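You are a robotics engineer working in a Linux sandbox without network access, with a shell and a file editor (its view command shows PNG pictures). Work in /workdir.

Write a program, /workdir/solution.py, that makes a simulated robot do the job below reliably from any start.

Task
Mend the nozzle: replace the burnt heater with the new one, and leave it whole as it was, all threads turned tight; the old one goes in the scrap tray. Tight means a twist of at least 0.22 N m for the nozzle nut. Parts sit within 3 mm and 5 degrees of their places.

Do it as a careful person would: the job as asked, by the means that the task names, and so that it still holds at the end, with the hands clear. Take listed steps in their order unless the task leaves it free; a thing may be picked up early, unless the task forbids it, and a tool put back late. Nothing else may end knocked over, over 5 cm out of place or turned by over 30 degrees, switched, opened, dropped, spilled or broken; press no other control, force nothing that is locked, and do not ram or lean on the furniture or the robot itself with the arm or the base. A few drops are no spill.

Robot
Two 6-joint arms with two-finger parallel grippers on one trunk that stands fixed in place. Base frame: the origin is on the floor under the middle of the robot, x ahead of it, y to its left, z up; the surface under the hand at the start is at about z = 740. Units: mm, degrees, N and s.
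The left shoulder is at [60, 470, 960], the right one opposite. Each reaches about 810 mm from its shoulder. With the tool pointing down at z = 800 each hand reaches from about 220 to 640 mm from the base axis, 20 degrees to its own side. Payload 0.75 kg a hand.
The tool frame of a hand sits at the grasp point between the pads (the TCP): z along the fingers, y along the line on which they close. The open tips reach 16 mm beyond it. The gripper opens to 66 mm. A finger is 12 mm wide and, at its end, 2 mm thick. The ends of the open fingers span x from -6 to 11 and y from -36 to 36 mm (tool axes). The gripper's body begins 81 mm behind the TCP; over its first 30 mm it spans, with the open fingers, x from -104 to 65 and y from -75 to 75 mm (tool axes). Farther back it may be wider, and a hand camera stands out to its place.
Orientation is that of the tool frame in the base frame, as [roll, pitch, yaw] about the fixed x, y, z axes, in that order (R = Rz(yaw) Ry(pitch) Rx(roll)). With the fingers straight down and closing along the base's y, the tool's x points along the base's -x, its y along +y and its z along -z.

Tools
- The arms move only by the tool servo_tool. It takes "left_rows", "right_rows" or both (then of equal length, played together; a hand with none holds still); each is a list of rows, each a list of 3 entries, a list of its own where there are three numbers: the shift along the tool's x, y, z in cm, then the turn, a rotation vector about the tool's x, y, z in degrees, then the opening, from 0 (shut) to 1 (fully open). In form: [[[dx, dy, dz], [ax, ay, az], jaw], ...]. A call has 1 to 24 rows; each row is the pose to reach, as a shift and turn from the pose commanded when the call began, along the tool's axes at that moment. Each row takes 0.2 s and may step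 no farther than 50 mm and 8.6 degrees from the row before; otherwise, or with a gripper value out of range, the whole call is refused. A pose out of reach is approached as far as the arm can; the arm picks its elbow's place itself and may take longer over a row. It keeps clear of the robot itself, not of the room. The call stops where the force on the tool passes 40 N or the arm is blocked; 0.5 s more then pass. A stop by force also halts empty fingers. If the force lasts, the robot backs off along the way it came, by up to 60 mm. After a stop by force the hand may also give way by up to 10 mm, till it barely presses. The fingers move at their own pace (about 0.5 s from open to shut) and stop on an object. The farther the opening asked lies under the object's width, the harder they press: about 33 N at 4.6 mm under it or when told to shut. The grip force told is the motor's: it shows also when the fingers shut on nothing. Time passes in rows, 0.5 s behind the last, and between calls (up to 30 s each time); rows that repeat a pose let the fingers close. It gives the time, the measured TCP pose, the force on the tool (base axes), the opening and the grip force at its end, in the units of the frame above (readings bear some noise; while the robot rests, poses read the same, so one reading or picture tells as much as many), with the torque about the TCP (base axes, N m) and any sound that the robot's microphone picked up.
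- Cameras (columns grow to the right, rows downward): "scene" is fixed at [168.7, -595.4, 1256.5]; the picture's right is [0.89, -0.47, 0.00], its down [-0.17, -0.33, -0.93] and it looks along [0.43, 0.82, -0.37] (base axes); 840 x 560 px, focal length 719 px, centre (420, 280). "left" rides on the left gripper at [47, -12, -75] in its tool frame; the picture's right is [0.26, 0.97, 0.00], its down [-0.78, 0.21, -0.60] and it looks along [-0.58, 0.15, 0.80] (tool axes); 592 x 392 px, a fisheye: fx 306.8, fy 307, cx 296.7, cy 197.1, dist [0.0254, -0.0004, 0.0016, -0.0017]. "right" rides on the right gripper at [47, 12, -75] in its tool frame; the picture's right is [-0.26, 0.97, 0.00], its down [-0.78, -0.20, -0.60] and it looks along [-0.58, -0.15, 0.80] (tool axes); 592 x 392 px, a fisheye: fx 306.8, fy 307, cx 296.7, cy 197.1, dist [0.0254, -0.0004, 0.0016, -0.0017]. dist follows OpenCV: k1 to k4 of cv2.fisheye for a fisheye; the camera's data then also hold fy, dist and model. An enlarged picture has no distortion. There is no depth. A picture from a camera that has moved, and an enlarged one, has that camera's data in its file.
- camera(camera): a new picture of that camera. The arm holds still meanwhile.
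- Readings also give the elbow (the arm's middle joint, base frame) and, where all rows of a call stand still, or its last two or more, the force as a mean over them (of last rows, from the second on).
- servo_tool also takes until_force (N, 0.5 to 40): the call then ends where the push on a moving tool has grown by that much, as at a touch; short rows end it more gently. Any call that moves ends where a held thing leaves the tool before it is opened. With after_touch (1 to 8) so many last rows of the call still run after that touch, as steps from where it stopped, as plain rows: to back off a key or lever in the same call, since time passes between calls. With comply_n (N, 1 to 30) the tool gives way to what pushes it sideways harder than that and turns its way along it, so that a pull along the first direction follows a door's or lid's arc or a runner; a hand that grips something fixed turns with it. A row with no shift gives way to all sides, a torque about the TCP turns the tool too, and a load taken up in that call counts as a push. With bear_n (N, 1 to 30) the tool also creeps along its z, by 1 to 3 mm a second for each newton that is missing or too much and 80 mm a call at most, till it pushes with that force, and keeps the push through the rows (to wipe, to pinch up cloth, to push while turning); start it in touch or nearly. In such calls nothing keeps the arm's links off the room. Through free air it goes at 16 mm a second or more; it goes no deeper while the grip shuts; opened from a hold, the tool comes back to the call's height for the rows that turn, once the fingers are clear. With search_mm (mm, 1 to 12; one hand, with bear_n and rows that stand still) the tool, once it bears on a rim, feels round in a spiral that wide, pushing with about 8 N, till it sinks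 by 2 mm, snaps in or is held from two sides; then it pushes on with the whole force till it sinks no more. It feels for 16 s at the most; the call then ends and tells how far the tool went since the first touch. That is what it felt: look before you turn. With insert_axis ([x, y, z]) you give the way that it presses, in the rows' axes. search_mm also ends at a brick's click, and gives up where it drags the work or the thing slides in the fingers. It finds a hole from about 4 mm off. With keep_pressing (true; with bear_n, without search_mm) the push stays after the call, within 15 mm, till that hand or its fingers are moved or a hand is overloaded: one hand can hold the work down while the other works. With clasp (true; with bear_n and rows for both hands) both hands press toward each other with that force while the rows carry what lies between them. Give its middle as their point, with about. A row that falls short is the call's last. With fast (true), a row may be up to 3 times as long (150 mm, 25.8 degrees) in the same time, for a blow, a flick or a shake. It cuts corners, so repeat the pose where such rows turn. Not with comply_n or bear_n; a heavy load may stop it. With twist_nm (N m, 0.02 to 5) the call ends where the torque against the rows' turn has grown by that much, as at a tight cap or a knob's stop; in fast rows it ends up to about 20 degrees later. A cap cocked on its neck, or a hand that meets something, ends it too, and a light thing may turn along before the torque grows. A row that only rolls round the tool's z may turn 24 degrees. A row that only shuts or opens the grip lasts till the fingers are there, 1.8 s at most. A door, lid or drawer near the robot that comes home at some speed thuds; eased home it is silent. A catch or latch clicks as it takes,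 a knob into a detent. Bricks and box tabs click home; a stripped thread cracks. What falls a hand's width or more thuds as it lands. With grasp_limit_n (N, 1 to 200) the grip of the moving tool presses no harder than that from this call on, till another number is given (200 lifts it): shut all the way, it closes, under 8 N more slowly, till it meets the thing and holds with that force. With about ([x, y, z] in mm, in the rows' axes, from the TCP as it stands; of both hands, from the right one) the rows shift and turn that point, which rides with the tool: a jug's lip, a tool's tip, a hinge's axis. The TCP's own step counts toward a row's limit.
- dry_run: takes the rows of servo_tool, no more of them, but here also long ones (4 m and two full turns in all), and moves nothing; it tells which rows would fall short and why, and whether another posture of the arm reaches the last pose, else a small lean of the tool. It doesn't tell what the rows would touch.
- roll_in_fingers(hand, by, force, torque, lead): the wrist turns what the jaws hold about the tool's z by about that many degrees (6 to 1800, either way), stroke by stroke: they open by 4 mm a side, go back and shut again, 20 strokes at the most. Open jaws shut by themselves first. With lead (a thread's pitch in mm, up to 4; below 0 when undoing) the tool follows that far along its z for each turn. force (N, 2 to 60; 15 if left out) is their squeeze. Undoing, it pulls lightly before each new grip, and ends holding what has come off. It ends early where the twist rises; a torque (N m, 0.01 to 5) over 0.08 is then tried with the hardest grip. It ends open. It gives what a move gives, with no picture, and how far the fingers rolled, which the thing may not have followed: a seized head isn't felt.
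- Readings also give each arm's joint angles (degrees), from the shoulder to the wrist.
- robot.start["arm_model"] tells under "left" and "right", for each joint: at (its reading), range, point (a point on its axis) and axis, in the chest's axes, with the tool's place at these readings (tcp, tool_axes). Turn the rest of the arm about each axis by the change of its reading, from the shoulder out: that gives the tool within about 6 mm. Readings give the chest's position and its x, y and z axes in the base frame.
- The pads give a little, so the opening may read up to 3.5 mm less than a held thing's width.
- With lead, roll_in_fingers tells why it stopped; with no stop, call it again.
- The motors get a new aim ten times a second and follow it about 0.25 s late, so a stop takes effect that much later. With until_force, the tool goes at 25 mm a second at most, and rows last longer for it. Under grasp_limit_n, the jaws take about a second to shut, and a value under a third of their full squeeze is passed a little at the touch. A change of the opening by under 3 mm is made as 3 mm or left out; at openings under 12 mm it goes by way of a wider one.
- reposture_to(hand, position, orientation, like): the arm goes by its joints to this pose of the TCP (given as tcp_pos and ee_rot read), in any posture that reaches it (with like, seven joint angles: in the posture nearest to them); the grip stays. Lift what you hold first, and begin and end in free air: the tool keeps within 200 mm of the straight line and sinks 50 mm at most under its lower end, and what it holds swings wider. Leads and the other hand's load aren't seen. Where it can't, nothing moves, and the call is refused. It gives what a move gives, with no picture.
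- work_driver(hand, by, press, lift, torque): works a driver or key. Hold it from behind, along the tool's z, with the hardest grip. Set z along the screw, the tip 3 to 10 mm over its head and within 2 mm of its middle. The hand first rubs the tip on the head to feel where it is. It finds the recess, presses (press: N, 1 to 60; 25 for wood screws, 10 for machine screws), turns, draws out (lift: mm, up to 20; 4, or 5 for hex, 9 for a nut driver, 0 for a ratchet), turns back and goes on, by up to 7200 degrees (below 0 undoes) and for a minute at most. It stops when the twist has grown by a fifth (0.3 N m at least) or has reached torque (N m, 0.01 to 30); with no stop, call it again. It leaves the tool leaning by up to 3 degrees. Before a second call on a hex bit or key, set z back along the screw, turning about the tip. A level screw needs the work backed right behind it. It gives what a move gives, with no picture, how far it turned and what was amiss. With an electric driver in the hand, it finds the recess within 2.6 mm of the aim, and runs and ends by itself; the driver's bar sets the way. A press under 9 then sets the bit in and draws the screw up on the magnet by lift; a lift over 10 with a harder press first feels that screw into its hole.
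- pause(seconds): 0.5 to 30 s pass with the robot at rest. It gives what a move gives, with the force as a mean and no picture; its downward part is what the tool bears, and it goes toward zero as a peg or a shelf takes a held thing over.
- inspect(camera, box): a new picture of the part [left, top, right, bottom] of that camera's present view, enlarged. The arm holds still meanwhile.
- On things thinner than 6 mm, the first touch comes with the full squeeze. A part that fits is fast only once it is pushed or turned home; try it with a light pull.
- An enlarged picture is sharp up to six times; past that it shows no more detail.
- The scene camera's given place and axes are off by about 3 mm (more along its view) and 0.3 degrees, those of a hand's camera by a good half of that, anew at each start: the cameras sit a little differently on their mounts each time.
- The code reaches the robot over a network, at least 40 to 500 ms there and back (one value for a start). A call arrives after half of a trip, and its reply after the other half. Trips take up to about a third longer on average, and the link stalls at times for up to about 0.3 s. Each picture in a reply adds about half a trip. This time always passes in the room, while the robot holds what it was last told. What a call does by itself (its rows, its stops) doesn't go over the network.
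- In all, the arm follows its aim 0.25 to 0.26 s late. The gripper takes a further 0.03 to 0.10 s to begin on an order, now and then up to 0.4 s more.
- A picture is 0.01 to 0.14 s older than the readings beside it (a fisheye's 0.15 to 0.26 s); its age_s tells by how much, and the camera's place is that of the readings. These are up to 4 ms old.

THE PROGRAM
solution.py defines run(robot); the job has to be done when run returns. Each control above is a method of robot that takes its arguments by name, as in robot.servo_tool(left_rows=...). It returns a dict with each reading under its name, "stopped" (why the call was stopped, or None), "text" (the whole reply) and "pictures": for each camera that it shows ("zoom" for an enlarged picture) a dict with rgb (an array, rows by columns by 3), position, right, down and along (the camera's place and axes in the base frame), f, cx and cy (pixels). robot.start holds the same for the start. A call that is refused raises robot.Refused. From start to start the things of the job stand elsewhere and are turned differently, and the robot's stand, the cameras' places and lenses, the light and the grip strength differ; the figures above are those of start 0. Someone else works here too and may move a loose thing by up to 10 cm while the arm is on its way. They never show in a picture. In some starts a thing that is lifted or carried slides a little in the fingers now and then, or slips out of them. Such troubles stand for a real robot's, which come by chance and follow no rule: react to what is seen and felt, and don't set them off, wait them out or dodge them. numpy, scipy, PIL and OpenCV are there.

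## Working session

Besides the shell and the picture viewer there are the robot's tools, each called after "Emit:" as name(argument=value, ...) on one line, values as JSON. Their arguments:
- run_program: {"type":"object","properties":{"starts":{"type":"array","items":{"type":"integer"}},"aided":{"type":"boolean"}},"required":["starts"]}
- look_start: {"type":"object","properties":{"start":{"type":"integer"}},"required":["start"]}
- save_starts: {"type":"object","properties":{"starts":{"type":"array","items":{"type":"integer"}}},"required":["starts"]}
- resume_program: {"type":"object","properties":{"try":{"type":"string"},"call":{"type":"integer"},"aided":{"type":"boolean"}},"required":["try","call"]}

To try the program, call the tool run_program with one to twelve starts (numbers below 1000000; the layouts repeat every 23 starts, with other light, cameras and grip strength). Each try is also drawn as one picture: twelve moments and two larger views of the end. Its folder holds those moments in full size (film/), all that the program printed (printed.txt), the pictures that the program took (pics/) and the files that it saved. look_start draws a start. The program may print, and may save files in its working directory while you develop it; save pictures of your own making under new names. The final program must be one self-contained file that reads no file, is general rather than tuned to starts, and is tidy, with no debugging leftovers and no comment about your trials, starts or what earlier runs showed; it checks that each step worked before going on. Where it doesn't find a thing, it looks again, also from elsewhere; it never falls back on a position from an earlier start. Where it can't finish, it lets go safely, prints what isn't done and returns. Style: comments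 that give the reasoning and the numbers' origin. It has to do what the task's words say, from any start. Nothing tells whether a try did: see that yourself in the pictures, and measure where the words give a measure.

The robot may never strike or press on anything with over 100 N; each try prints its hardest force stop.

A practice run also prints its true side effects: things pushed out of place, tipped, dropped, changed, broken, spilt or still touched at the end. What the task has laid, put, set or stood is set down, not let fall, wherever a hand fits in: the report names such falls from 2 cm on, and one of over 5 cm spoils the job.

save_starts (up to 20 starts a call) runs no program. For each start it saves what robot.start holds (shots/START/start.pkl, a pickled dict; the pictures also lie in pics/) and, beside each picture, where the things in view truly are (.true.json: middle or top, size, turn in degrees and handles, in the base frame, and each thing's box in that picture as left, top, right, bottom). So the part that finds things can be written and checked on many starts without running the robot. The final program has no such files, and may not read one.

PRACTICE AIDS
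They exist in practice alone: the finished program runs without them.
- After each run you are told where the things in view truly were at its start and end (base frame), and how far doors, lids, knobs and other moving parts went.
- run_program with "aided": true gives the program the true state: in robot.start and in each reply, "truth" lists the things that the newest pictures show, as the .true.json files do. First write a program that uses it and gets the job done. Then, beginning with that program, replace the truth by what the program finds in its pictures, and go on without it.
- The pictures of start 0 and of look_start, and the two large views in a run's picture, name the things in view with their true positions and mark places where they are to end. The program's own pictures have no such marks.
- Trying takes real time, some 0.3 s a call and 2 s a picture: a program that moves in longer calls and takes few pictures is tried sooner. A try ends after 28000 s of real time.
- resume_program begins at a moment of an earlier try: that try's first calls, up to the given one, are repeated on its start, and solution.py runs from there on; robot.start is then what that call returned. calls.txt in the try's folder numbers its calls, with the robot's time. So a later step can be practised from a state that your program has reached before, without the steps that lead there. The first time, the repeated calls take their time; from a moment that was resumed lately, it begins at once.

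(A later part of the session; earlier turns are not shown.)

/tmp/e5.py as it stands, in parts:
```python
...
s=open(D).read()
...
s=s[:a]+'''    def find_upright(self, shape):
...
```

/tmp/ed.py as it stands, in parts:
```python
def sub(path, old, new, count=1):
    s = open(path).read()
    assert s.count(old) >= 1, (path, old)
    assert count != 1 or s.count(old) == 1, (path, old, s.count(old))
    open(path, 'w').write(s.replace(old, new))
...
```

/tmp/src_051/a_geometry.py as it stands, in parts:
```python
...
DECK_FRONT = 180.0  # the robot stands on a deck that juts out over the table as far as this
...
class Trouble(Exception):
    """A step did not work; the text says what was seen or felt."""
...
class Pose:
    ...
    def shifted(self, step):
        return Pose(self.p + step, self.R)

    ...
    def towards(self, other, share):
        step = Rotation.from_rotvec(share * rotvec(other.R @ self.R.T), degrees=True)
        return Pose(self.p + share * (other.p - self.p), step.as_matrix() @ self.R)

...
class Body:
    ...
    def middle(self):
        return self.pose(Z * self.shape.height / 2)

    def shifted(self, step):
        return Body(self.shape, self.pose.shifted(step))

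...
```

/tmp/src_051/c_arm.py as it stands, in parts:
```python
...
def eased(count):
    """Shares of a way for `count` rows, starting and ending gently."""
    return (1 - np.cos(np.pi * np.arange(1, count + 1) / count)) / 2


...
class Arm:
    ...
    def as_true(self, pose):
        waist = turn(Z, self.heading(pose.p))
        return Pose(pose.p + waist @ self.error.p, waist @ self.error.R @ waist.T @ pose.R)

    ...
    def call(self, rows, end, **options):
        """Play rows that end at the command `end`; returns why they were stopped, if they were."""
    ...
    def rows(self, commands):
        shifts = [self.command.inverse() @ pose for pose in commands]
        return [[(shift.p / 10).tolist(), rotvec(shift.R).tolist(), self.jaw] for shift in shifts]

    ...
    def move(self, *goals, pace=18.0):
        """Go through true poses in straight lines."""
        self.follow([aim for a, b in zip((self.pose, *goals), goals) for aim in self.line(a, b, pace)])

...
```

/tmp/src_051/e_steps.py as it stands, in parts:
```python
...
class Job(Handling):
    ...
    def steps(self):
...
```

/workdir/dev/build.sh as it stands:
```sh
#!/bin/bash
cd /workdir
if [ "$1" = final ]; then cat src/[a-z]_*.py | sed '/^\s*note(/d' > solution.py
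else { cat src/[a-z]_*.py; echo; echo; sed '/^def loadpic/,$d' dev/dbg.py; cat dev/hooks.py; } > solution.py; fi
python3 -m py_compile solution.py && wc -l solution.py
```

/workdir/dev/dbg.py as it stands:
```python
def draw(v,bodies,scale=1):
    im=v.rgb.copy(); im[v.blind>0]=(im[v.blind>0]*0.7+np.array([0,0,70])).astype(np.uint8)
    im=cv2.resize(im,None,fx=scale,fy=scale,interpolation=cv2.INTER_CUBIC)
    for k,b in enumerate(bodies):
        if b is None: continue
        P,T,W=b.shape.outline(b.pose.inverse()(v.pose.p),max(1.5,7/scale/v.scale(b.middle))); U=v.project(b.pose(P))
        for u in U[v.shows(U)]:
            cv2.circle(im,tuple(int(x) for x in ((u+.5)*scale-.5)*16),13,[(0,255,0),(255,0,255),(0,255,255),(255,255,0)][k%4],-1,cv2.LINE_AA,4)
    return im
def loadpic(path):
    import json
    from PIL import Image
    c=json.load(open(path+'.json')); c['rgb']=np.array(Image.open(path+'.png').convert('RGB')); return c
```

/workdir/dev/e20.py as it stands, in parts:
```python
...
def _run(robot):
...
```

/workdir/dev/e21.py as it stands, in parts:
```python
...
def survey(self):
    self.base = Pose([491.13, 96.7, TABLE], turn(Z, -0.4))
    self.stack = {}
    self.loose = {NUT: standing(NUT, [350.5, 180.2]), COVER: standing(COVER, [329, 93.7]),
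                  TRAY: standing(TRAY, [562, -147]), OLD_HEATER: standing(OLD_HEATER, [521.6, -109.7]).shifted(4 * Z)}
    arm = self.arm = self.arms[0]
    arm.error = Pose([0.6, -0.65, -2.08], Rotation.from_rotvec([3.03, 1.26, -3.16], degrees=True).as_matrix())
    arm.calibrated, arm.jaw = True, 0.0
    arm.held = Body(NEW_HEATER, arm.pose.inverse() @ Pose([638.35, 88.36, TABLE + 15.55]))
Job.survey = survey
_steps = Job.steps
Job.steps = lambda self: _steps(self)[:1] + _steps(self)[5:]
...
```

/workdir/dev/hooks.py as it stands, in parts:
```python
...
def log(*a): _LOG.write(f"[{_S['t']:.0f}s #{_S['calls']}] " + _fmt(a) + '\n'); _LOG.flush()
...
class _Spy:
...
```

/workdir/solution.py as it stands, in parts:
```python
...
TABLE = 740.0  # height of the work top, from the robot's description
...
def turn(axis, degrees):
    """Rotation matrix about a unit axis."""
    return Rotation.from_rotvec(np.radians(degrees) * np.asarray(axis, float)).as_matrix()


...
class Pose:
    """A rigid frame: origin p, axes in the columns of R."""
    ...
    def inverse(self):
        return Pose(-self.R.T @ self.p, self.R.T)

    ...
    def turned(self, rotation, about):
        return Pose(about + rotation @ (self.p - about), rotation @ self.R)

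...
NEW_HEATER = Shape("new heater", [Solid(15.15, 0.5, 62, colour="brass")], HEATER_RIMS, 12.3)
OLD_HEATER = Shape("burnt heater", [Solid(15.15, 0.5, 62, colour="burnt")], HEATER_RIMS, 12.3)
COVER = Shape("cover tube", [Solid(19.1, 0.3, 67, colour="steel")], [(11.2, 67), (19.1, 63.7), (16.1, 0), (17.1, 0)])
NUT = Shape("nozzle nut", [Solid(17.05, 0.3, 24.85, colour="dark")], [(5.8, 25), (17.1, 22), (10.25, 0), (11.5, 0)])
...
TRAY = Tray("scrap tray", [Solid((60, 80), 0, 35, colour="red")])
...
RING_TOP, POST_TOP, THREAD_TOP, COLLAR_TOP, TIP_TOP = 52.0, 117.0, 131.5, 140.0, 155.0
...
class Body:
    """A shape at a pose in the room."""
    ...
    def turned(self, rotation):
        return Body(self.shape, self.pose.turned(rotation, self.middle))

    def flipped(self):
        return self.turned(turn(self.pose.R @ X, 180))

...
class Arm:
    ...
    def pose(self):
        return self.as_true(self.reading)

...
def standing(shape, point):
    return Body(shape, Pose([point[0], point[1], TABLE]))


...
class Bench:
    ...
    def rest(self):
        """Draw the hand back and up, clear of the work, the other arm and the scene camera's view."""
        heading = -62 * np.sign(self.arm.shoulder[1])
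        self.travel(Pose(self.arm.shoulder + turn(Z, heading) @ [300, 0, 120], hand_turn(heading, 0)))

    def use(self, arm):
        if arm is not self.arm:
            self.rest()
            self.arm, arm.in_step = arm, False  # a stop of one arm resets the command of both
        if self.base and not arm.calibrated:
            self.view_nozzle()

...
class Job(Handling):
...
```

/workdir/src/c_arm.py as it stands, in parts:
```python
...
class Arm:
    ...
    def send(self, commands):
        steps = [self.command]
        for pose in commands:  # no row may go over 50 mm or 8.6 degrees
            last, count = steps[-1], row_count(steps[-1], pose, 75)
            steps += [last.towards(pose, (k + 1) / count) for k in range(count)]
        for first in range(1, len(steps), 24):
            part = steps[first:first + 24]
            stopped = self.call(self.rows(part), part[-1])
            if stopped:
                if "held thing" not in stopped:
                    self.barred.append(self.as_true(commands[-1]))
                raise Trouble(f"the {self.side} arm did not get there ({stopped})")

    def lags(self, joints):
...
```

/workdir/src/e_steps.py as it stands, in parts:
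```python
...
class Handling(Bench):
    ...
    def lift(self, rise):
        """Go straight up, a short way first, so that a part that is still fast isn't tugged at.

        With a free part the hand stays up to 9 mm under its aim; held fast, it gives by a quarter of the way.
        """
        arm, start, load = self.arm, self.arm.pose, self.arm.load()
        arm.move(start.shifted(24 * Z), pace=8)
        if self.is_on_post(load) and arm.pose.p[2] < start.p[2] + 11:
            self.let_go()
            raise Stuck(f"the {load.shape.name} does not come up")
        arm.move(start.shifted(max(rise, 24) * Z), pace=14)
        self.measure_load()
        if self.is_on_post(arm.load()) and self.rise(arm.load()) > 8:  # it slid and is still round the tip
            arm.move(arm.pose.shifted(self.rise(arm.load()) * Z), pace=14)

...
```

```bash
cd /workdir; cat > /tmp/p1.py <<'EOF'
exec(open('/tmp/ed.py').read())
sub(C, '''            part = steps[first:first + 24]
            stopped = self.call(self.rows(part), part[-1])
            if stopped:
                if "held thing" not in stopped:
                    self.barred.append(self.as_true(commands[-1]))
                raise Trouble(f"the {self.side} arm did not get there ({stopped})")
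''', '''            part, start = steps[first:first + 24], self.reading.p
            stopped = self.call(self.rows(part), part[-1])
            if stopped:
                if "held thing" not in stopped:
                    self.barred.append(self.as_true(commands[-1]))
                if "robot's body" in stopped and np.linalg.norm(self.reading.p - start) < 10:  # it is hemmed in
                    self.draw_out()
                raise Trouble(f"the {self.side} arm did not get there ({stopped})")

    def draw_out(self):
        """Go 30 mm straight out from the robot's body, with no lead for friction, which might point into it."""
        away = self.command.shifted(30 * X)
        self.call(self.rows([self.command.towards(away, share) for share in eased(4)]), away)
''')
sub(E, '''        arm, start, load = self.arm, self.arm.pose, self.arm.load()
        arm.move(start.shifted(24 * Z), pace=8)
''', '''        if self.arm.load().middle[0] < DECK_FRONT + 30:  # the fingers' ends may be under the deck's edge
            self.arm.draw_out()
        arm, start, load = self.arm, self.arm.pose, self.arm.load()
        arm.move(start.shifted(24 * Z), pace=8)
''')
EOF
python3 /tmp/p1.py; grep -n "def towards" -A6 src/a_geometry.py; cat runs/051_start320/calls.txt | head -3; ls shots | head -50; ls runs/051_start320/pics | tail -20
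```

```text
108:    def towards(self, other, share):
109-        step = Rotation.from_rotvec(share * rotvec(other.R @ self.R.T), degrees=True)
110-        return Pose(self.p + share * (other.p - self.p), step.as_matrix() @ self.R)
111-
112-    @property
113-    def axis(self):
114-        return self.R[:, 2]
1 0.9 s reposture_to
2 6.5 s servo_tool
3 7.5 s reposture_to
0
1
10
11
12
13
14
15
16
17
18
19
2
3
4
5
6
7
8
9
150_zoom.json
150_zoom.png
151_zoom.json
151_zoom.png
154_right.json
154_right.png
156_right.json
156_right.png
160_left.json
160_left.png
163_left.json
163_left.png
165_left.json
165_left.png
167_left.json
167_left.png
172_zoom.json
172_zoom.png
174_zoom.json
174_zoom.png
```

Emit:
save_starts(starts=[320])

```text
shots/320: start.pkl, pics/000_scene.true.json, pics/000_right.true.json, pics/000_left.true.json
```

```bash
cd /workdir; python3 -c "
import json
d=json.load(open('shots/320/pics/000_scene.true.json'))
for t in (d if isinstance(d,list) else d.get('things',d)): print(t)
" | cut -c1-260; sed -n 100,112p runs/051_start320/calls.txt
```

```text
{'name': 'insulating ring', 'centre': [490.0, 200.0, 787.0], 'size': [44.0, 44.0, 10.0], 'yaw': -90.0, 'tilt': 0, 'foot_top_z': [782.0, 792.0], 'box': [359, 414, 396, 431]}
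{'name': 'new heater', 'centre': [587.0, 155.0, 771.0], 'size': [30.0, 30.0, 62.0], 'yaw': -157.0, 'tilt': 0, 'foot_top_z': [740.0, 802.0], 'box': [434, 389, 458, 443]}
{'name': 'cover tube', 'centre': [490.0, 200.0, 825.0], 'size': [38.0, 38.0, 67.0], 'yaw': -90.0, 'tilt': 0, 'foot_top_z': [792.0, 859.0], 'box': [361, 360, 394, 422]}
{'name': 'copper tip', 'centre': [490.0, 200.0, 877.0], 'size': [17.0, 17.0, 36.0], 'yaw': -90.0, 'tilt': 0, 'foot_top_z': [859.0, 895.0], 'box': [373, 332, 382, 342]}
{'name': 'nozzle nut', 'centre': [490.0, 200.0, 872.0], 'size': [34.0, 34.0, 25.0], 'yaw': -90.0, 'tilt': 0, 'foot_top_z': [859.0, 884.0], 'box': [362, 338, 392, 366]}
{'name': 'scrap', 'top': [560.0, -40.0, 744.0], 'size': [154.0, 114.0], 'yaw': -90.0}
{'name': 'scrap tray', 'centre': [560.0, -40.0, 757.0], 'size': [160.0, 120.0, 35.0], 'yaw': -90.0, 'tilt': 0, 'foot_top_z': [740.0, 775.0], 'box': [509, 420, 673, 508]}
100 235.3 s inspect
101 237.5 s inspect
102 239.4 s inspect
103 241.2 s inspect
104 243.4 s inspect
105 244.6 s inspect
106 246.4 s inspect
107 249.0 s inspect
108 250.1 s inspect
109 251.3 s inspect
110 252.2 s inspect
111 260.9 s servo_tool
112 266.4 s servo_tool
```

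```bash
cd /workdir; cat > dev/e23.py <<'EOF'


# resume 051_start320 at call 132: the nut stands upside down at the deck's edge
class _Resumed:
    def __init__(s, robot):
        s._r = robot
        pics = {c: robot.camera(camera=c)['pictures'][c] for c in ('scene', 'left', 'right')}
        model = {'left': {'point': [0, [60, 470, 0]]}, 'right': {'point': [0, [60, -470, 0]]}}
        s.start = {'chest position': [0, 0, 960], 'arm_model': model, **robot.start, **robot.pause(seconds=0.5), 'pictures': pics}
    def __getattr__(s, k): return getattr(s._r, k)
def survey(self):
    self.base = Pose([490, 200, TABLE], turn(Z, -90))
    self.stack = {COVER: RING_TOP, OLD_HEATER: RING_TOP}
    self.loose = {NEW_HEATER: standing(NEW_HEATER, [587, 155]), TRAY: standing(TRAY, [560, -40]).turned(turn(Z, -90))}
    for self.arm in self.arms[::-1]:
        self.rest()
    self.use(self.arms[0])
    self.last_place[NUT] = np.array([200., 110, TABLE + 12])
Job.survey = survey
_steps = Job.steps
Job.steps = lambda self: _steps(self)[:1] + _steps(self)[2:3]
def run(robot):
    _run(_Spy(_Resumed(robot))); log('END')
EOF
dev/build.sh; cat dev/e23.py >> solution.py; python3 -m py_compile solution.py
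```

```text
2043 solution.py
```

Emit:
resume_program(try="051_start320", call=132, aided=true)

```text
start 320: the program ran to its end; ended at 875 s after 267 calls; force stops 0; side effects: none; picture: runs/055_start320/film.png
truly, at the start (base frame, mm): insulating ring middle [490.0, 200.0, 787.0], turned -90.0 degrees; new heater middle [587.0, 155.0, 771.0], turned -157.0 degrees; cover tube middle [490.0, 200.0, 825.0], turned -90.0 degrees; copper tip middle [490.0, 200.0, 877.0], turned -90.0 degrees; nozzle nut middle [490.0, 200.0, 872.0], turned -90.0 degrees; scrap top [560.0, -40.0, 744.0], turned -90.0 degrees; scrap tray middle [560.0, -40.0, 757.0], turned -90.0 degrees
truly, at the end (base frame, mm): insulating ring middle [490.0, 200.0, 787.0], turned -90.0 degrees; new heater middle [587.0, 155.0, 771.0], turned -157.0 degrees; cover tube middle [490.0, 200.0, 825.0], turned -90.0 degrees; copper tip middle [490.0, 200.0, 877.0], turned -90.0 degrees; scrap top [560.0, -40.0, 744.0], turned -90.0 degrees
Trying again, since the hand's camera does not show the nozzle as it should be.
Trying again, since the hand's camera does not show the nozzle as it should be.
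Stopped, since the nozzle nut was not found. Not done: take the nut off.
```

```bash
cd /workdir; cut -c1-220 runs/055_start320/log.txt | head -90
```

```text
[325s #2]   follow travel<rest 2 at [ 201.2 -204.8 1081. ] miss [-0.45  0.17 -1.1 ] way [ 1 -1 -1 -1 -1  1] lag [ 0.11 -1.76 -0.41  0.02 -0.46 -0.03]
[330s #4]   follow rest<survey 11 at [ 201.8  206.9 1079.6] miss [ 1.13 -1.68  0.3 ] way [-1 -1  1 -1 -1  1] lag [-0.41 -1.32 -0.29 -0.08  0.01 -0.15]
[334s #5]   follow stand_off<view_nozzle 16 at [425.6 240.9 955.2] miss [ 1.29 -0.39 -0.2 ] way [ 1  1  1  0 -1  0] lag [ 0.07  0.04 -0.14 -0.04 -0.24  0.19]
[334s #6] fit f001 sight<calibrate nozzle 0.40 [531.91 189.11 713.5 ] axis [-1.05 -0.27] share 1.00
[334s #7] fit f002 sight<calibrate nozzle 0.34 [528.34 189.89 723.08] axis [-0.68 -0.22] share 1.00
[334s #7] NOTE TROUBLE the hand's camera does not show the nozzle as it should be
[347s #8]   follow stand_off<view_nozzle 8 at [477.6 319.3 988.3] miss [ 0.56 -0.45  1.7 ] way [ 1  1 -1  0  1  1] lag [ 0.12 -0.25 -0.97 -0.19  0.29 -0.25]
[347s #9] fit f003 sight<calibrate nozzle 0.27 [509.49 193.19 737.53] axis [-1.03  0.5 ] share 0.99
[347s #9] NOTE TROUBLE the hand's camera does not show the nozzle as it should be
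[354s #10]   follow stand_off<view_nozzle 12 at [381.  157.8 990.1] miss [-3.26 -1.14 -0.1 ] way [-1  0 -1 -1 -1 -1] lag [-0.18 -0.59 -0.26 -0.2   0.07  0.13]
[354s #11] fit f004 sight<calibrate nozzle 0.47 [531.84 197.34 734.07] axis [4.8  0.58] share 0.92
[354s #12] fit f005 sight<calibrate nozzle 0.45 [532.86 198.28 733.72] axis [ 3.42 -3.5 ] share 0.90
[354s #12]   corrected by [-51.97 -29.34  -1.24] [-0.09 -4.9   0.63] error [-51.97 -29.34  -1.24] [-0.09 -4.9   0.63]
[376s #14]   follow stand_off<look_down 46 at [260.03 157.41 980.06] miss [-0.01 -0.31 -0.06] way [-1  1  1 -1 -1  1] lag [-0.13 -0.16 -0.04 -0.05 -0.03  0.32]
[376s #16] fit f006 sight<search nozzle nut 0.16 [ 212.4  -368.99  757.08] axis [-55.57  13.94] share 1.00
[376s #17] fit f007 sight<search nozzle nut 0.32 [178.94 111.58 757.01] axis [-28.52  49.7 ] share 0.97
[376s #18] fit f008 sight<examine nozzle nut 0.37 [172.98 109.39 744.15] axis [-30.48  48.41] share 1.00
[376s #18] fit f009 examine<search nozzle nut 0.35 [159.82 131.02 746.94] axis [ 30.68 -48.16] share 1.00
[376s #19] fit f010 sight<search nozzle nut 0.15 [ 188.51 -363.83  757.03] axis [ 56.33 -10.45] share 1.00
[376s #20] fit f011 sight<search nozzle nut 0.20 [ 188.56 -364.46  757.04] axis [56.52 -9.38] share 1.00
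[376s #21] fit f012 sight<search nozzle nut 0.16 [138.   423.04 757.04] axis [57.02 -5.59] share 0.62
[376s #22] fit f013 sight<search nozzle nut 0.09 [197.16  21.78 757.04] axis [57.21 -3.22] share 0.65
[376s #23] fit f014 sight<search nozzle nut 0.11 [ 194.39 -121.08  757.03] axis [54.31 18.25] share 0.85
[376s #24] fit f015 sight<search nozzle nut 0.08 [204.22 225.14 757.04] axis [56.56  9.15] share 0.57
[376s #25] fit f016 sight<search nozzle nut 0.28 [139.17 471.76 757.06] axis [57.08 -4.93] share 0.65
[376s #26] fit f017 sight<search nozzle nut 0.11 [195.71 -57.98 757.06] axis [57.29  1.07] share 0.86
[395s #27]   follow stand_off<look_down 12 at [260.39  40.43 980.66] miss [ 0.25 -0.83 -0.66] way [-1  1 -1 -1  1 -1] lag [-0.2  -0.28 -0.83 -0.02  0.2  -0.16]
[395s #29] fit f018 sight<search nozzle nut 0.16 [ 194.89 -383.11  757.08] axis [56.68 -8.38] share 1.00
[395s #30] fit f019 sight<search nozzle nut 0.38 [167.46 117.58 739.96] axis [-0.07  0.06] share 0.59
[395s #31] fit f020 sight<examine nozzle nut 0.58 [161.85 119.16 719.42] axis [-5.99  2.21] share 0.69
[395s #31] fit f021 examine<search nozzle nut 0.66 [158.04 120.59 742.71] axis [ 7.68 -2.68] share 0.65
[395s #32] fit f022 sight<search nozzle nut 0.21 [ 196.95 -383.23  757.07] axis [56.51 -9.44] share 1.00
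[395s #33] fit f023 sight<search nozzle nut 0.11 [139.27 420.04 757.06] axis [55.33 14.86] share 0.69
[395s #34] fit f024 sight<search nozzle nut 0.10 [ 200.31 -201.27  757.07] axis [57.25 -2.37] share 0.80
[395s #35] fit f025 sight<search nozzle nut 0.10 [ 203.25 -129.16  757.06] axis [56.47 -9.72] share 0.71
[395s #36] fit f026 sight<search nozzle nut 0.30 [137.82 395.1  758.55] axis [57.01 -5.67] share 0.60
[395s #37] fit f027 sight<examine nozzle nut 0.09 [133.68 393.58 751.66] axis [56.94 -6.3 ] share 0.80
[395s #37] fit f028 examine<search nozzle nut 0.08 [159.37 390.22 752.48] axis [-56.72   8.  ] share 0.72
[395s #38] fit f029 sight<search nozzle nut 0.09 [199.13 149.39 757.05] axis [57.19  3.49] share 0.86
[395s #39] fit f030 sight<search nozzle nut 0.08 [ 202.78 -171.89  757.05] axis [57.18 -3.63] share 1.00
[395s #40] fit f031 sight<search nozzle nut 0.06 [198.53 -21.76 757.04] axis [53.87 19.52] share 0.80
[415s #41]   follow stand_off<look_down 12 at [260.29 163.25 981.96] miss [-0.83  0.01 -1.96] way [ 1 -1  1  0 -1  1] lag [ 0.17 -2.27  0.13 -0.12  0.02 -0.12]
[415s #43] fit f032 sight<search nozzle nut 0.15 [ 189.73 -363.61  757.04] axis [ 55.99 -12.19] share 1.00
[415s #44] fit f033 sight<search nozzle nut 0.36 [165.17 120.47 739.87] axis [-0.01  0.  ] share 0.84
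[415s #45] fit f034 sight<examine nozzle nut 0.61 [161.72 118.51 723.15] axis [-6.09  1.08] share 1.00
[415s #45] fit f035 examine<search nozzle nut 0.68 [157.89 118.64 746.6 ] axis [ 7.98 -0.84] share 1.00
[415s #46] fit f036 sight<search nozzle nut 0.18 [ 190.12 -362.91  757.09] axis [ 55.92 -12.48] share 1.00
[415s #47] fit f037 sight<search nozzle nut 0.18 [ 190.41 -363.73  757.06] axis [56.51 -9.48] share 1.00
[415s #48] fit f038 sight<search nozzle nut 0.12 [139.43 472.84 757.04] axis [57.12 -4.51] share 0.72
[415s #49] fit f039 sight<search nozzle nut 0.14 [ 194.47 -118.54  757.04] axis [55.8 13. ] share 0.78
[415s #50] fit f040 sight<search nozzle nut 0.13 [196.37 -51.66 757.04] axis [57.   -5.83] share 0.76
[415s #51] fit f041 sight<search nozzle nut 0.09 [195.77  20.24 757.06] axis [56.46 -9.76] share 0.78
[415s #52] fit f042 sight<search nozzle nut 0.24 [139.01 466.19 757.05] axis [56.62 -8.75] share 0.58
[415s #53] fit f043 sight<search nozzle nut 0.08 [199.51 241.8  757.05] axis [54.48 17.73] share 0.83
[440s #55]   follow rest<outlooks 40 at [ 199.37  205.89 1080.56] miss [ 1.81  0.17 -0.66] way [-1 -1  1 -1  1 -1] lag [-0.02 -1.74 -0.26 -0.13  0.15 -0.3 ]
[440s #57] fit f044 sight<search nozzle nut 0.31 [501.01 129.   757.04] axis [-56.78   7.68] share 0.93
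[440s #58] fit f045 sight<examine nozzle nut 0.29 [500.03 143.44 745.34] axis [-56.62  -6.3 ] share 1.00
[440s #58] fit f046 examine<search nozzle nut 0.27 [473.8  139.51 749.21] axis [56.75  5.59] share 1.00
[440s #59] fit f047 sight<search nozzle nut 0.31 [576.02 546.1  739.92] axis [ 0.01 -0.01] share 1.00
[440s #60] fit f048 sight<examine nozzle nut 0.23 [584.01 554.01 737.03] axis [-0.8  -2.17] share 1.00
[440s #60] fit f049 examine<search nozzle nut 0.27 [588.48 557.53 759.04] axis [-3.2  -1.53] share 1.00
[440s #61] fit f050 sight<search nozzle nut 0.33 [381.95 608.53 740.23] axis [0.02 0.01] share 1.00
[440s #62] fit f051 sight<examine nozzle nut 0.26 [402.24 633.31 733.24] axis [-1.97 -0.37] share 1.00
[440s #62] fit f052 examine<search nozzle nut 0.22 [407.79 641.28 747.38] axis [-6.28 -9.55] share 1.00
[440s #63] fit f053 sight<search nozzle nut 0.28 [458.59 143.67 757.  ] axis [57.29 -1.  ] share 0.81
[440s #64] fit f054 sight<search nozzle nut 0.29 [459.83 142.12 757.02] axis [ 51.03 -26.05] share 0.91
[440s #65] fit f055 sight<search nozzle nut 0.56 [777.86 208.54 755.62] axis [-17.7   54.49] share 0.80
[440s #66] fit f056 sight<search nozzle nut 0.44 [756.53 235.38 757.03] axis [-1.8  57.27] share 0.77
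[440s #67] fit f057 sight<search nozzle nut 0.31 [397.3  609.42 755.48] axis [-20.13  53.64] share 1.00
[440s #68] fit f058 sight<examine nozzle nut 0.19 [399.83 615.39 751.9 ] axis [-14.21  55.35] share 1.00
[440s #68] fit f059 examine<search nozzle nut 0.16 [391.92 637.54 755.23] axis [ 14.31 -55.4 ] share 1.00
[440s #69] fit f060 sight<search nozzle nut 0.40 [405.42 620.1  757.14] axis [-46.22  33.86] share 1.00
[440s #70] fit f061 sight<examine nozzle nut 0.27 [388.82 598.62 766.28] axis [-45.57  34.71] share 1.00
[440s #70] fit f062 examine<search nozzle nut 0.28 [371.21 616.63 765.49] axis [ 45.3  -35.06] share 1.00
[440s #71] fit f063 sight<search nozzle nut 0.33 [382.19 608.98 740.  ] axis [0.25 0.02] share 1.00
[440s #72] fit f064 sight<examine nozzle nut 0.26 [398.05 627.76 731.91] axis [-0.64  0.81] share 1.00
[440s #72] fit f065 examine<search nozzle nut 0.19 [402.36 633.57 753.62] axis [-2.73 -2.21] share 1.00
[488s #74]   follow stand_off<look_down 39 at [259.96 108.96 979.76] miss [-0.88  0.41  0.24] way [-1  1  1 -1 -1  1] lag [ 0.02 -0.36  0.13 -0.15  0.    0.26]
[488s #76] fit f066 sight<search nozzle nut 0.17 [ 190.72 -372.77  757.08] axis [ 56.25 -10.91] share 1.00
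[488s #77] fit f067 sight<search nozzle nut 0.31 [163.59 104.31 757.06] axis [-7.87 56.75] share 0.69
[488s #78] fit f068 sight<examine nozzle nut 0.34 [172.48 106.29 744.98] axis [-13.42  55.7 ] share 1.00
[488s #78] fit f069 examine<search nozzle nut 0.35 [165.21 130.42 744.99] axis [ 11.43 -56.14] share 1.00
[488s #79] fit f070 sight<search nozzle nut 0.20 [ 189.78 -373.02  757.07] axis [ 56.11 -11.61] share 1.00
[488s #80] fit f071 sight<search nozzle nut 0.11 [138.63 374.02 757.05] axis [56.49 -9.57] share 0.53
[488s #81] fit f072 sight<search nozzle nut 0.21 [ 190.22 -373.1   757.04] axis [ 56.13 -11.49] share 1.00
[488s #82] fit f073 sight<search nozzle nut 0.26 [143.71 459.74 757.05] axis [56.25 10.92] share 0.72
[488s #83] fit f074 sight<search nozzle nut 0.12 [ 199.42 -166.54  757.06] axis [57.17 -3.76] share 1.00
[488s #84] fit f075 sight<search nozzle nut 0.09 [198.77 223.13 757.07] axis [57.02  5.65] share 0.85
[488s #85] fit f076 sight<search nozzle nut 0.10 [196.94 -71.53 757.03] axis [55.6  13.83] share 0.76
[488s #86] fit f077 sight<search nozzle nut 0.08 [194.43 -49.91 757.06] axis [57.29  0.36] share 1.00
```

View /workdir/runs/055_start320/film.png

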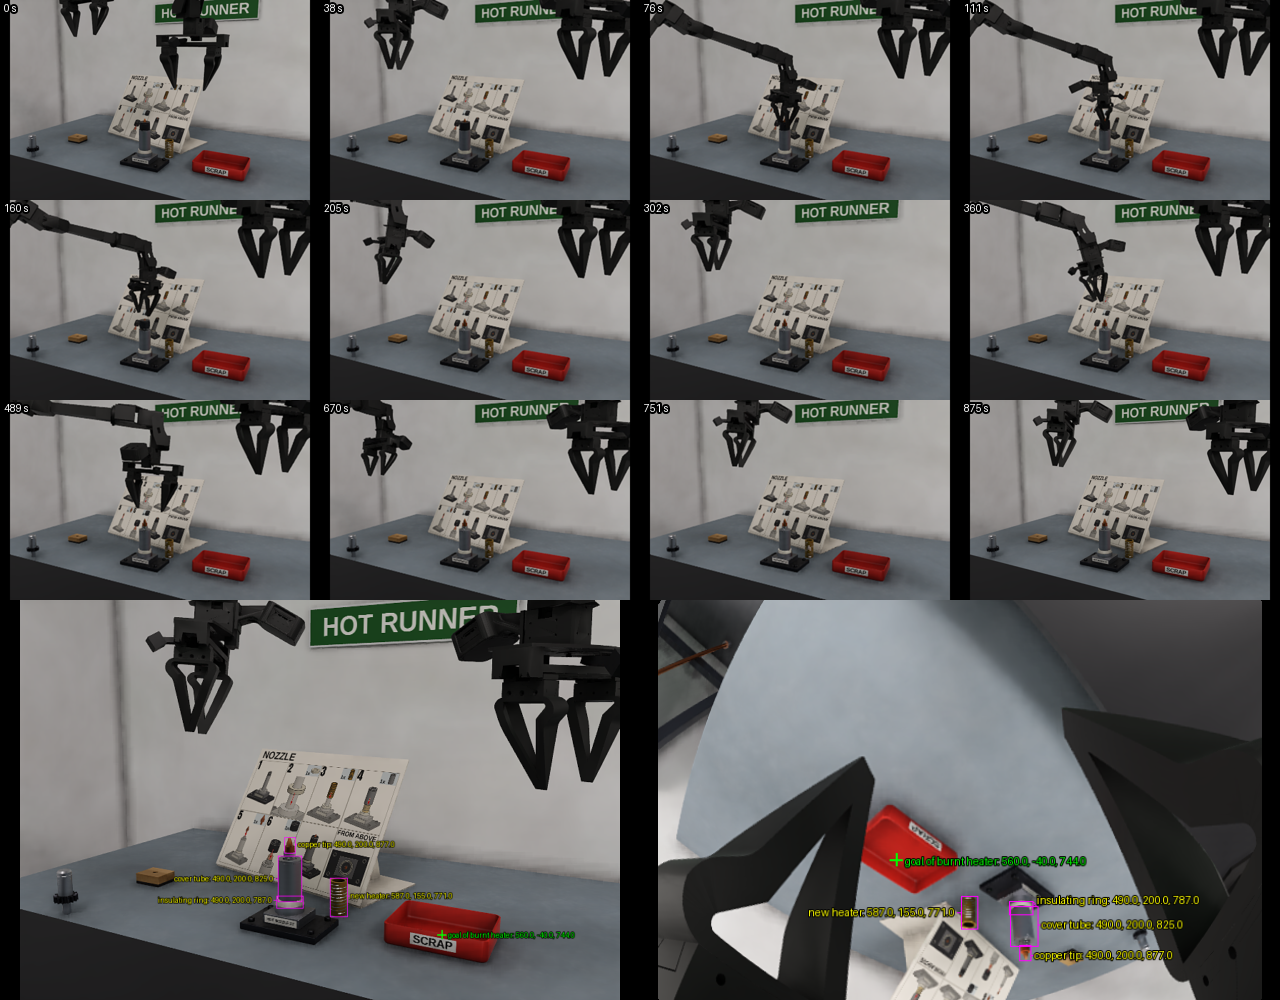

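```bash
cd /workdir; sed -i 's/turn(Z, -90)), *$/XX/; s/Pose(\[490, 200, TABLE\], turn(Z, -90))/Pose([490, 200, TABLE])/; s/standing(TRAY, \[560, -40\]).turned(turn(Z, -90))/standing(TRAY, [560, -40])/' dev/e23.py; grep -n "490\|560" dev/e23.py; grep -n "^TRAY\|^PLATE\|def nozzle_shape" -A2 src/a_geometry.py; dev/build.sh; cat dev/e23.py >> solution.py; python3 -m py_compile solution.py
```

```text
12:    self.base = Pose([490, 200, TABLE])
14:    self.loose = {NEW_HEATER: standing(NEW_HEATER, [587, 155]), TRAY: standing(TRAY, [560, -40])}
252:TRAY = Tray("scrap tray", [Solid((60, 80), 0, 35, colour="red")])
253:TRAY_FLOOR = 4.0
254-
255-# Heights on the nozzle, above the table, measured in pictures like the sizes.
--
268:def nozzle_shape(stack, coloured=False):
269-    """The nozzle with the given parts on it; stack maps each part to the height of its foot.
270-
2043 solution.py
```

Emit:
resume_program(try="051_start320", call=132, aided=true)

```text
start 320: the program ran to its end; ended at 609 s after 113 calls; force stops 0; side effects: none; picture: runs/056_start320/film.png
truly, at the start (base frame, mm): insulating ring middle [490.0, 200.0, 787.0], turned -90.0 degrees; new heater middle [587.0, 155.0, 771.0], turned -157.0 degrees; cover tube middle [490.0, 200.0, 825.0], turned -90.0 degrees; copper tip middle [490.0, 200.0, 877.0], turned -90.0 degrees; nozzle nut middle [490.0, 200.0, 872.0], turned -90.0 degrees; scrap top [560.0, -40.0, 744.0], turned -90.0 degrees; scrap tray middle [560.0, -40.0, 757.0], turned -90.0 degrees
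truly, at the end (base frame, mm): insulating ring middle [490.0, 200.0, 787.0], turned -90.0 degrees; new heater middle [587.0, 155.0, 771.0], turned -157.0 degrees; cover tube middle [490.0, 200.0, 825.0], turned -90.0 degrees; copper tip middle [490.0, 200.0, 877.0], turned -90.0 degrees; nozzle nut middle [383.0, 305.0, 753.0], turned 154.0 degrees; scrap top [560.0, -40.0, 744.0], turned -90.0 degrees
Done: the heater is replaced and the nut is tight.
```

```bash
cd /workdir; grep -v " fit f" runs/056_start320/log.txt | cut -c1-200 | head -70
```

```text
[325s #2]   follow travel<rest 2 at [ 200.9 -204.8 1081.2] miss [-0.31 -0.1  -1.3 ] way [ 1 -1 -1 -1 -1  1] lag [ 0.05 -1.67 -0.46  0.02 -0.4  -0.08]
[330s #4]   follow rest<survey 11 at [ 201.8  206.7 1079.6] miss [ 0.95 -1.59  0.3 ] way [-1 -1  1 -1 -1  1] lag [-0.39 -1.49 -0.12 -0.08 -0.19 -0.14]
[334s #5]   follow stand_off<view_nozzle 16 at [426.3 241.2 954.9] miss [ 0.86 -1.02  0.1 ] way [ 1  1  1  0 -1  0] lag [-0.07 -0.11  0.02  0.13 -0.35 -0.04]
[334s #7]   corrected by [-3.32  0.44  0.98] [-3.63  0.11  1.75] error [-3.32  0.44  0.98] [-3.63  0.11  1.75]
[354s #10]   follow stand_off<look_down 51 at [260.77 159.73 981.18] miss [ 1.25 -1.74 -1.18] way [-1 -1  1  1  1  1] lag [-0.33 -1.74 -0.2   0.03  0.24  0.13]
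[376s #24]   follow stand_off<look_down 7 at [259.49  77.86 979.78] miss [0.48 0.32 0.22] way [-1  1  1 -1 -1 -1] lag [-0.03 -0.14 -0.13 -0.08 -0.05  0.1 ]
[389s #27]   follow stand_off<chart 46 at [ 317.9   244.22 1040.88] miss [-0.1  -0.   -0.88] way [ 1 -1  1 -1  1 -1] lag [ 0.17 -2.02  0.13 -0.09  0.18 -0.21]
[389s #28] chart 1 cells 1648
[393s #29]   follow rest<use 10 at [ 201.63  205.13 1080.58] miss [-0.36 -0.71 -0.68] way [-1 -1  1  0 -1 -1] lag [-0.32 -1.8   0.36  0.01 -0.44 -0.15]
[398s #31]   follow stand_off<view_nozzle 15 at [329.5 -48.4 954.1] miss [-0.38 -0.91  0.9 ] way [-1  1  1  1 -1 -1] lag [-0.15 -0.51  0.45 -0.08 -0.63  0.08]
[398s #33]   corrected by [5.63 7.36 4.48] [-0.15 -2.23 -1.1 ] error [5.63 7.36 4.48] [-0.15 -2.23 -1.1 ]
[410s #34]   follow stand_off<chart 22 at [ 340.89 -392.7  1040.98] miss [ 1.42  0.38 -0.98] way [-1 -1  1 -1  1 -1] lag [-0.04 -1.31 -0.26 -0.01  0.36  0.1 ]
[410s #35] chart 2 cells 4705
[413s #36]   follow stand_off<chart 11 at [ 352.63 -228.14 1040.98] miss [ 2.08  0.68 -0.98] way [ 1  1 -1 -1  1  1] lag [ 0.24  0.31 -1.29 -0.05  0.34  0.06]
[413s #37] chart 3 cells 5312
[417s #38]   follow rest<use 11 at [ 200.15 -205.89 1081.08] miss [ 1.   -0.22 -1.18] way [ 1 -1  1  1 -1 -1] lag [ 0.01 -1.35  0.01  0.2  -0.25  0.08]
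[423s #40]   follow stand_off<chart 17 at [ 341.82  392.51 1039.78] miss [ 0.47 -0.41  0.22] way [ 1  1  1  0  1 -1] lag [ 0.15 -0.05 -0.14 -0.1   0.28 -0.03]
[423s #41] chart 4 cells 7248
[427s #42]   follow stand_off<chart 11 at [ 354.63  227.15 1040.28] miss [-0.08 -1.18 -0.28] way [-1  1 -1 -1  1  1] lag [-0.3  -0.2  -0.72 -0.    0.19 -0.09]
[427s #43] chart 5 cells 7455
[430s #44]   follow stand_off<chart 5 at [ 318.89  245.01 1042.38] miss [-0.33 -1.26 -2.38] way [-1 -1  1  0 -1 -1] lag [-0.34 -1.99  0.32  0.04 -0.27 -0.12]
[430s #45] chart 6 cells 7450
[434s #46]   follow stand_off<chart 10 at [ 325.5   108.34 1040.78] miss [-0.62 -0.7  -0.78] way [-1  1 -1  1  1  1] lag [-0.11 -0.65 -0.09 -0.12 -0.31  0.17]
[434s #47] chart 7 cells 7457
[434s #47] NOTE bring nozzle nut left tilt 132.00 from [188.4  102.95 746.48] [ 0.03  0.   -1.  ] to [362.97 204.77 757.05] [0.5  0.87 0.  ]
[448s #50]   follow take<take 51 at [250.73 114.03 807.88] miss [ 0.08 -2.31  0.06] way [ 1  1  1 -1 -1  1] lag [-0.02 -0.28  0.23 -0.47 -0.23  0.3 ]
[452s #52]   follow take<take 3 at [226.09 118.09 789.08] miss [-0.94 -2.48  0.58] way [-1  1  1 -1 -1  1] lag [-0.32 -0.44  0.4  -0.29 -0.21  0.06]
[459s #54]   follow settle<take 11 at [186.62 112.27 756.18] miss [-0.57 -0.5  -0.12] way [-1  1  1 -1 -1  1] lag [-0.08 -0.21  0.1  -0.19 -0.02  0.12]
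[465s #57]   follow lift<take 5 at [213.2  113.72 778.18] miss [ 0.33 -2.31  1.7 ] way [ 0 -1  1  1  1 -1] lag [ 0.11 -2.42 -0.31 -0.01  0.89 -0.27]
[467s #58]   follow lift<take 3 at [212.21 113.72 799.78] miss [ 0.72 -1.39  1.1 ] way [-1 -1  1  1  1 -1] lag [-0.18 -2.59  0.1  -0.25  0.26 -0.13]
[467s #59]   held [19.41  0.33 23.98] axis [47.54 -0.9 ] was [ 7.82 -0.51 17.93] [47.77 -0.11] opening 32.50
[480s #61]   follow stand<bring 45 at [350.84 185.84 815.58] miss [0.1  0.5  1.06] way [-1  1  1  1 -1 -1] lag [-0.12 -0.31  0.08  0.32  0.02 -0.32]
[480s #62]   held [19.33  0.61 24.27] axis [47.06 -0.55] was [19.41  0.33 23.98] [47.54 -0.9 ] opening 32.50
[485s #63]   follow stand<bring 7 at [350.84 185.54 774.28] miss [-0.16  0.52  1.36] way [-1  1 -1  1 -1 -1] lag [-0.15 -0.45 -0.56  0.39 -0.09 -0.05]
[488s #64]   follow press<<genexpr> 5 at [352.15 183.74 764.08] miss [-2.34  0.9  -8.44] way [-1  1 -1  1 -1 -1] lag [-0.03  0.79 -0.7   0.16 -0.74 -0.22]
[493s #67]   follow let_go<stand 7 at [326.47 139.66 819.48] miss [-0.24 -0.5  -0.18] way [-1 -1 -1 -1  1  1] lag [-0.21 -2.51 -0.74  0.02  0.26 -0.  ]
[507s #71]   follow stand_off<chart 37 at [ 318.3   244.02 1041.48] miss [-0.54 -0.11 -1.48] way [ 1 -1  1 -1 -1 -1] lag [ 0.19 -2.04  0.2  -0.2  -0.08  0.03]
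[507s #72] chart 8 cells 1704
[511s #73]   follow rest<use 10 at [ 200.54  205.04 1079.28] miss [0.07 0.3  0.62] way [-1 -1  1 -1 -1  0] lag [-0.06 -1.58 -0.11 -0.02  0.01  0.06]
[516s #75]   follow stand_off<chart 17 at [ 341.36 -391.59 1039.78] miss [ 0.67 -0.57  0.22] way [-1  1  1 -1  1  0] lag [-0.3   0.05 -0.17  0.1   0.28 -0.19]
[516s #76] chart 9 cells 4779
[520s #77]   follow stand_off<chart 11 at [ 353.19 -225.74 1040.28] miss [ 0.12 -0.82 -0.28] way [ 1  1 -1  1  1  1] lag [ 0.05 -0.29 -0.62 -0.01 -0.02  0.06]
[520s #78] chart 10 cells 5420
[524s #79]   follow rest<use 11 at [ 200.53 -204.29 1079.88] miss [-0.59 -0.66  0.02] way [ 1 -1  1  1 -1 -1] lag [-0.   -1.71  0.14  0.05 -0.12 -0.28]
[530s #81]   follow stand_off<chart 17 at [ 341.43  391.62 1039.78] miss [0.62 0.56 0.22] way [ 1  1  1 -1  1 -1] lag [ 0.21 -0.28  0.09  0.01 -0.11 -0.09]
[530s #82] chart 11 cells 7352
[534s #83]   follow stand_off<chart 11 at [ 353.43  226.56 1040.98] miss [ 0.46  0.05 -0.98] way [-1  1 -1  1  1  1] lag [-0.04 -0.17 -0.65 -0.04 -0.03  0.14]
[534s #84] chart 12 cells 7524
[534s #84] NOTE bring nozzle nut left tilt 50.00 from [364.73 201.26 758.47] [ 0.49  0.87 -0.02] to [362.97 304.77 752.5 ] [0. 0. 1.]
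[545s #86]   follow take<take 43 at [393.96 253.28 823.08] miss [ 0.23 -1.54 -0.46] way [ 1  1  1 -1 -1  1] lag [-0.01  0.01 -0.09 -0.23  0.03  0.04]
[549s #88]   follow take<take 4 at [368.64 254.66 796.58] miss [-0.56 -1.11 -0.03] way [-1  1  1 -1 -1  1] lag [-0.22 -0.27  0.29 -0.22 -0.31  0.14]
[555s #90]   follow settle<take 11 at [351.95 224.77 756.78] miss [-0.4  -1.49  0.59] way [-1  1  1 -1 -1  1] lag [-0.29 -0.29  0.16 -0.07 -0.13  0.02]
[557s #91]   follow settle<take 1 at [350.95 224.58 755.98] miss [ 0.63 -0.69  0.8 ] way [-1  0  1 -1 -1  0] lag [-0.2  -0.4   0.15 -0.31 -0.3   0.06]
[561s #93]   follow lift<take 5 at [350.95 224.48 777.28] miss [ 0.28 -0.02  2.5 ] way [ 0 -1  1  1  1 -1] lag [-0.15 -2.55  0.06  0.11  0.44 -0.68]
[563s #94]   follow lift<take 3 at [350.85 224.78 797.68] miss [ 0.55 -0.19  3.1 ] way [ 1 -1  1  1  1 -1] lag [ 0.13 -2.61  0.03  0.1   0.48 -0.29]
[563s #95]   held [-2.6   0.63  4.69] axis [-50.18   0.27] was [-3.21 -0.12  5.49] [-50.01  -0.1 ] opening 32.50
[580s #98]   follow stand<bring 63 at [362.77 312.23 816.78] miss [ 1.75 -1.58  0.22] way [ 1  1  1 -1 -1  1] lag [-0.14  0.08 -0.18 -0.41 -0.03  0.1 ]
[580s #99]   held [-2.21  0.59  4.19] axis [-47.5    0.14] was [-2.6   0.63  4.69] [-50.18   0.27] opening 32.50
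[585s #100]   follow stand<bring 8 at [363.58 310.24 775.48] miss [ 0.32 -0.84  0.71] way [-1  1 -1 -1 -1  1] lag [-0.21 -0.18 -0.8  -0.11 -0.06 -0.08]
[587s #101]   follow press<<genexpr> 6 at [365.07 309.74 759.48] miss [-1.24 -1.1  -3.29] way [-1  1 -1 -1 -1  1] lag [-0.21  0.44 -0.79 -0.17 -0.33  0.27]
[589s #102]   follow press<<genexpr> 3 at [367.58 308.04 758.98] miss [-4.25 -0.77 -8.79] way [-1  1 -1 -1 -1  1] lag [-0.19  1.18 -0.76  0.17 -0.79  0.97]
[594s #105]   follow let_go<stand 7 at [380.8  362.87 808.18] miss [-0.52 -0.68  0.74] way [ 1 -1 -1  1  1 -1] lag [-0.02 -2.27 -0.64  0.26  0.13 -0.57]
[609s #109]   follow rest<run 41 at [ 201.33  205.93 1079.28] miss [ 0.49 -0.82  0.62] way [-1 -1 -1  1  1 -1] lag [-0.2  -1.59 -0.86  0.02  0.16 -0.07]
[609s #109] END
```

```bash
cd /workdir; python3 - <<'EOF'
s = open('dev/e23.py').read()
a = s.index("    for self.arm in self.arms[::-1]:"); b = s.index("Job.survey = survey")
s = s[:a] + '''    arm = self.arm = self.arms[0]
    arm.error = Pose([-3.32, 0.44, 0.98], Rotation.from_rotvec([-3.63, 0.11, 1.75], degrees=True).as_matrix())
    arm.calibrated, arm.jaw = True, 0.0
    arm.held = Body(NUT, arm.pose.inverse() @ standing(NUT, [188, 104]).flipped().pose)
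    self.last_place[NUT] = np.array([200., 110, TABLE + 12])
''' + s[b:]
open('dev/e24.py', 'w').write(s.replace("call 132", "call 147"))
EOF
dev/build.sh; cat dev/e24.py >> solution.py; python3 -m py_compile solution.py
```

```text
2043 solution.py
```

Emit:
resume_program(try="051_start320", call=147, aided=true)

```text
start 320: the program ran to its end; ended at 632 s after 105 calls; force stops 0; side effects: none; picture: runs/057_start320/film.png
truly, at the start (base frame, mm): insulating ring middle [490.0, 200.0, 787.0], turned -90.0 degrees; new heater middle [587.0, 155.0, 771.0], turned -157.0 degrees; cover tube middle [490.0, 200.0, 825.0], turned -90.0 degrees; copper tip middle [490.0, 200.0, 877.0], turned -90.0 degrees; nozzle nut middle [490.0, 200.0, 872.0], turned -90.0 degrees; scrap top [560.0, -40.0, 744.0], turned -90.0 degrees; scrap tray middle [560.0, -40.0, 757.0], turned -90.0 degrees
truly, at the end (base frame, mm): insulating ring middle [490.0, 200.0, 787.0], turned -90.0 degrees; new heater middle [587.0, 155.0, 771.0], turned -157.0 degrees; cover tube middle [490.0, 200.0, 825.0], turned -90.0 degrees; copper tip middle [490.0, 200.0, 877.0], turned -90.0 degrees; nozzle nut middle [399.0, 324.0, 753.0], turned 68.0 degrees; scrap top [560.0, -40.0, 744.0], turned -90.0 degrees
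Trying again, since the left arm did not get there (left hand out of reach, approached as far as the arm can: row 1 (row 1: the arm would meet the robot's body; short by 6.0 mm and 1.0 degrees)).
Done: the heater is replaced and the nut is tight.
```

```bash
cd /workdir; dev/build.sh final; python3 dev/lint.py; awk 'length>120' solution.py | wc -l; cp solution.py /tmp/final_058.py; rm -rf /tmp/src_058; cp -r src /tmp/src_058; md5sum solution.py; diff /tmp/final_051.py solution.py
```

```text
1960 solution.py
unused def run
0
073afa5b6aa8bda3b2234cb0cac5acf7  solution.py
856c856
<             part = steps[first:first + 24]
---
>             part, start = steps[first:first + 24], self.reading.p
860a861,862
>                 if "robot's body" in stopped and np.linalg.norm(self.reading.p - start) < 10:  # it is hemmed in
>                     self.draw_out()
862a865,869
>     def draw_out(self):
>         """Go 30 mm straight out from the robot's body, with no lead for friction, which might point into it."""
>         away = self.command.shifted(30 * X)
>         self.call(self.rows([self.command.towards(away, share) for share in eased(4)]), away)
> 
1598a1606,1607
>         if self.arm.load().middle[0] < DECK_FRONT + 30:  # the fingers' ends may be under the deck's edge
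>             self.arm.draw_out()
```

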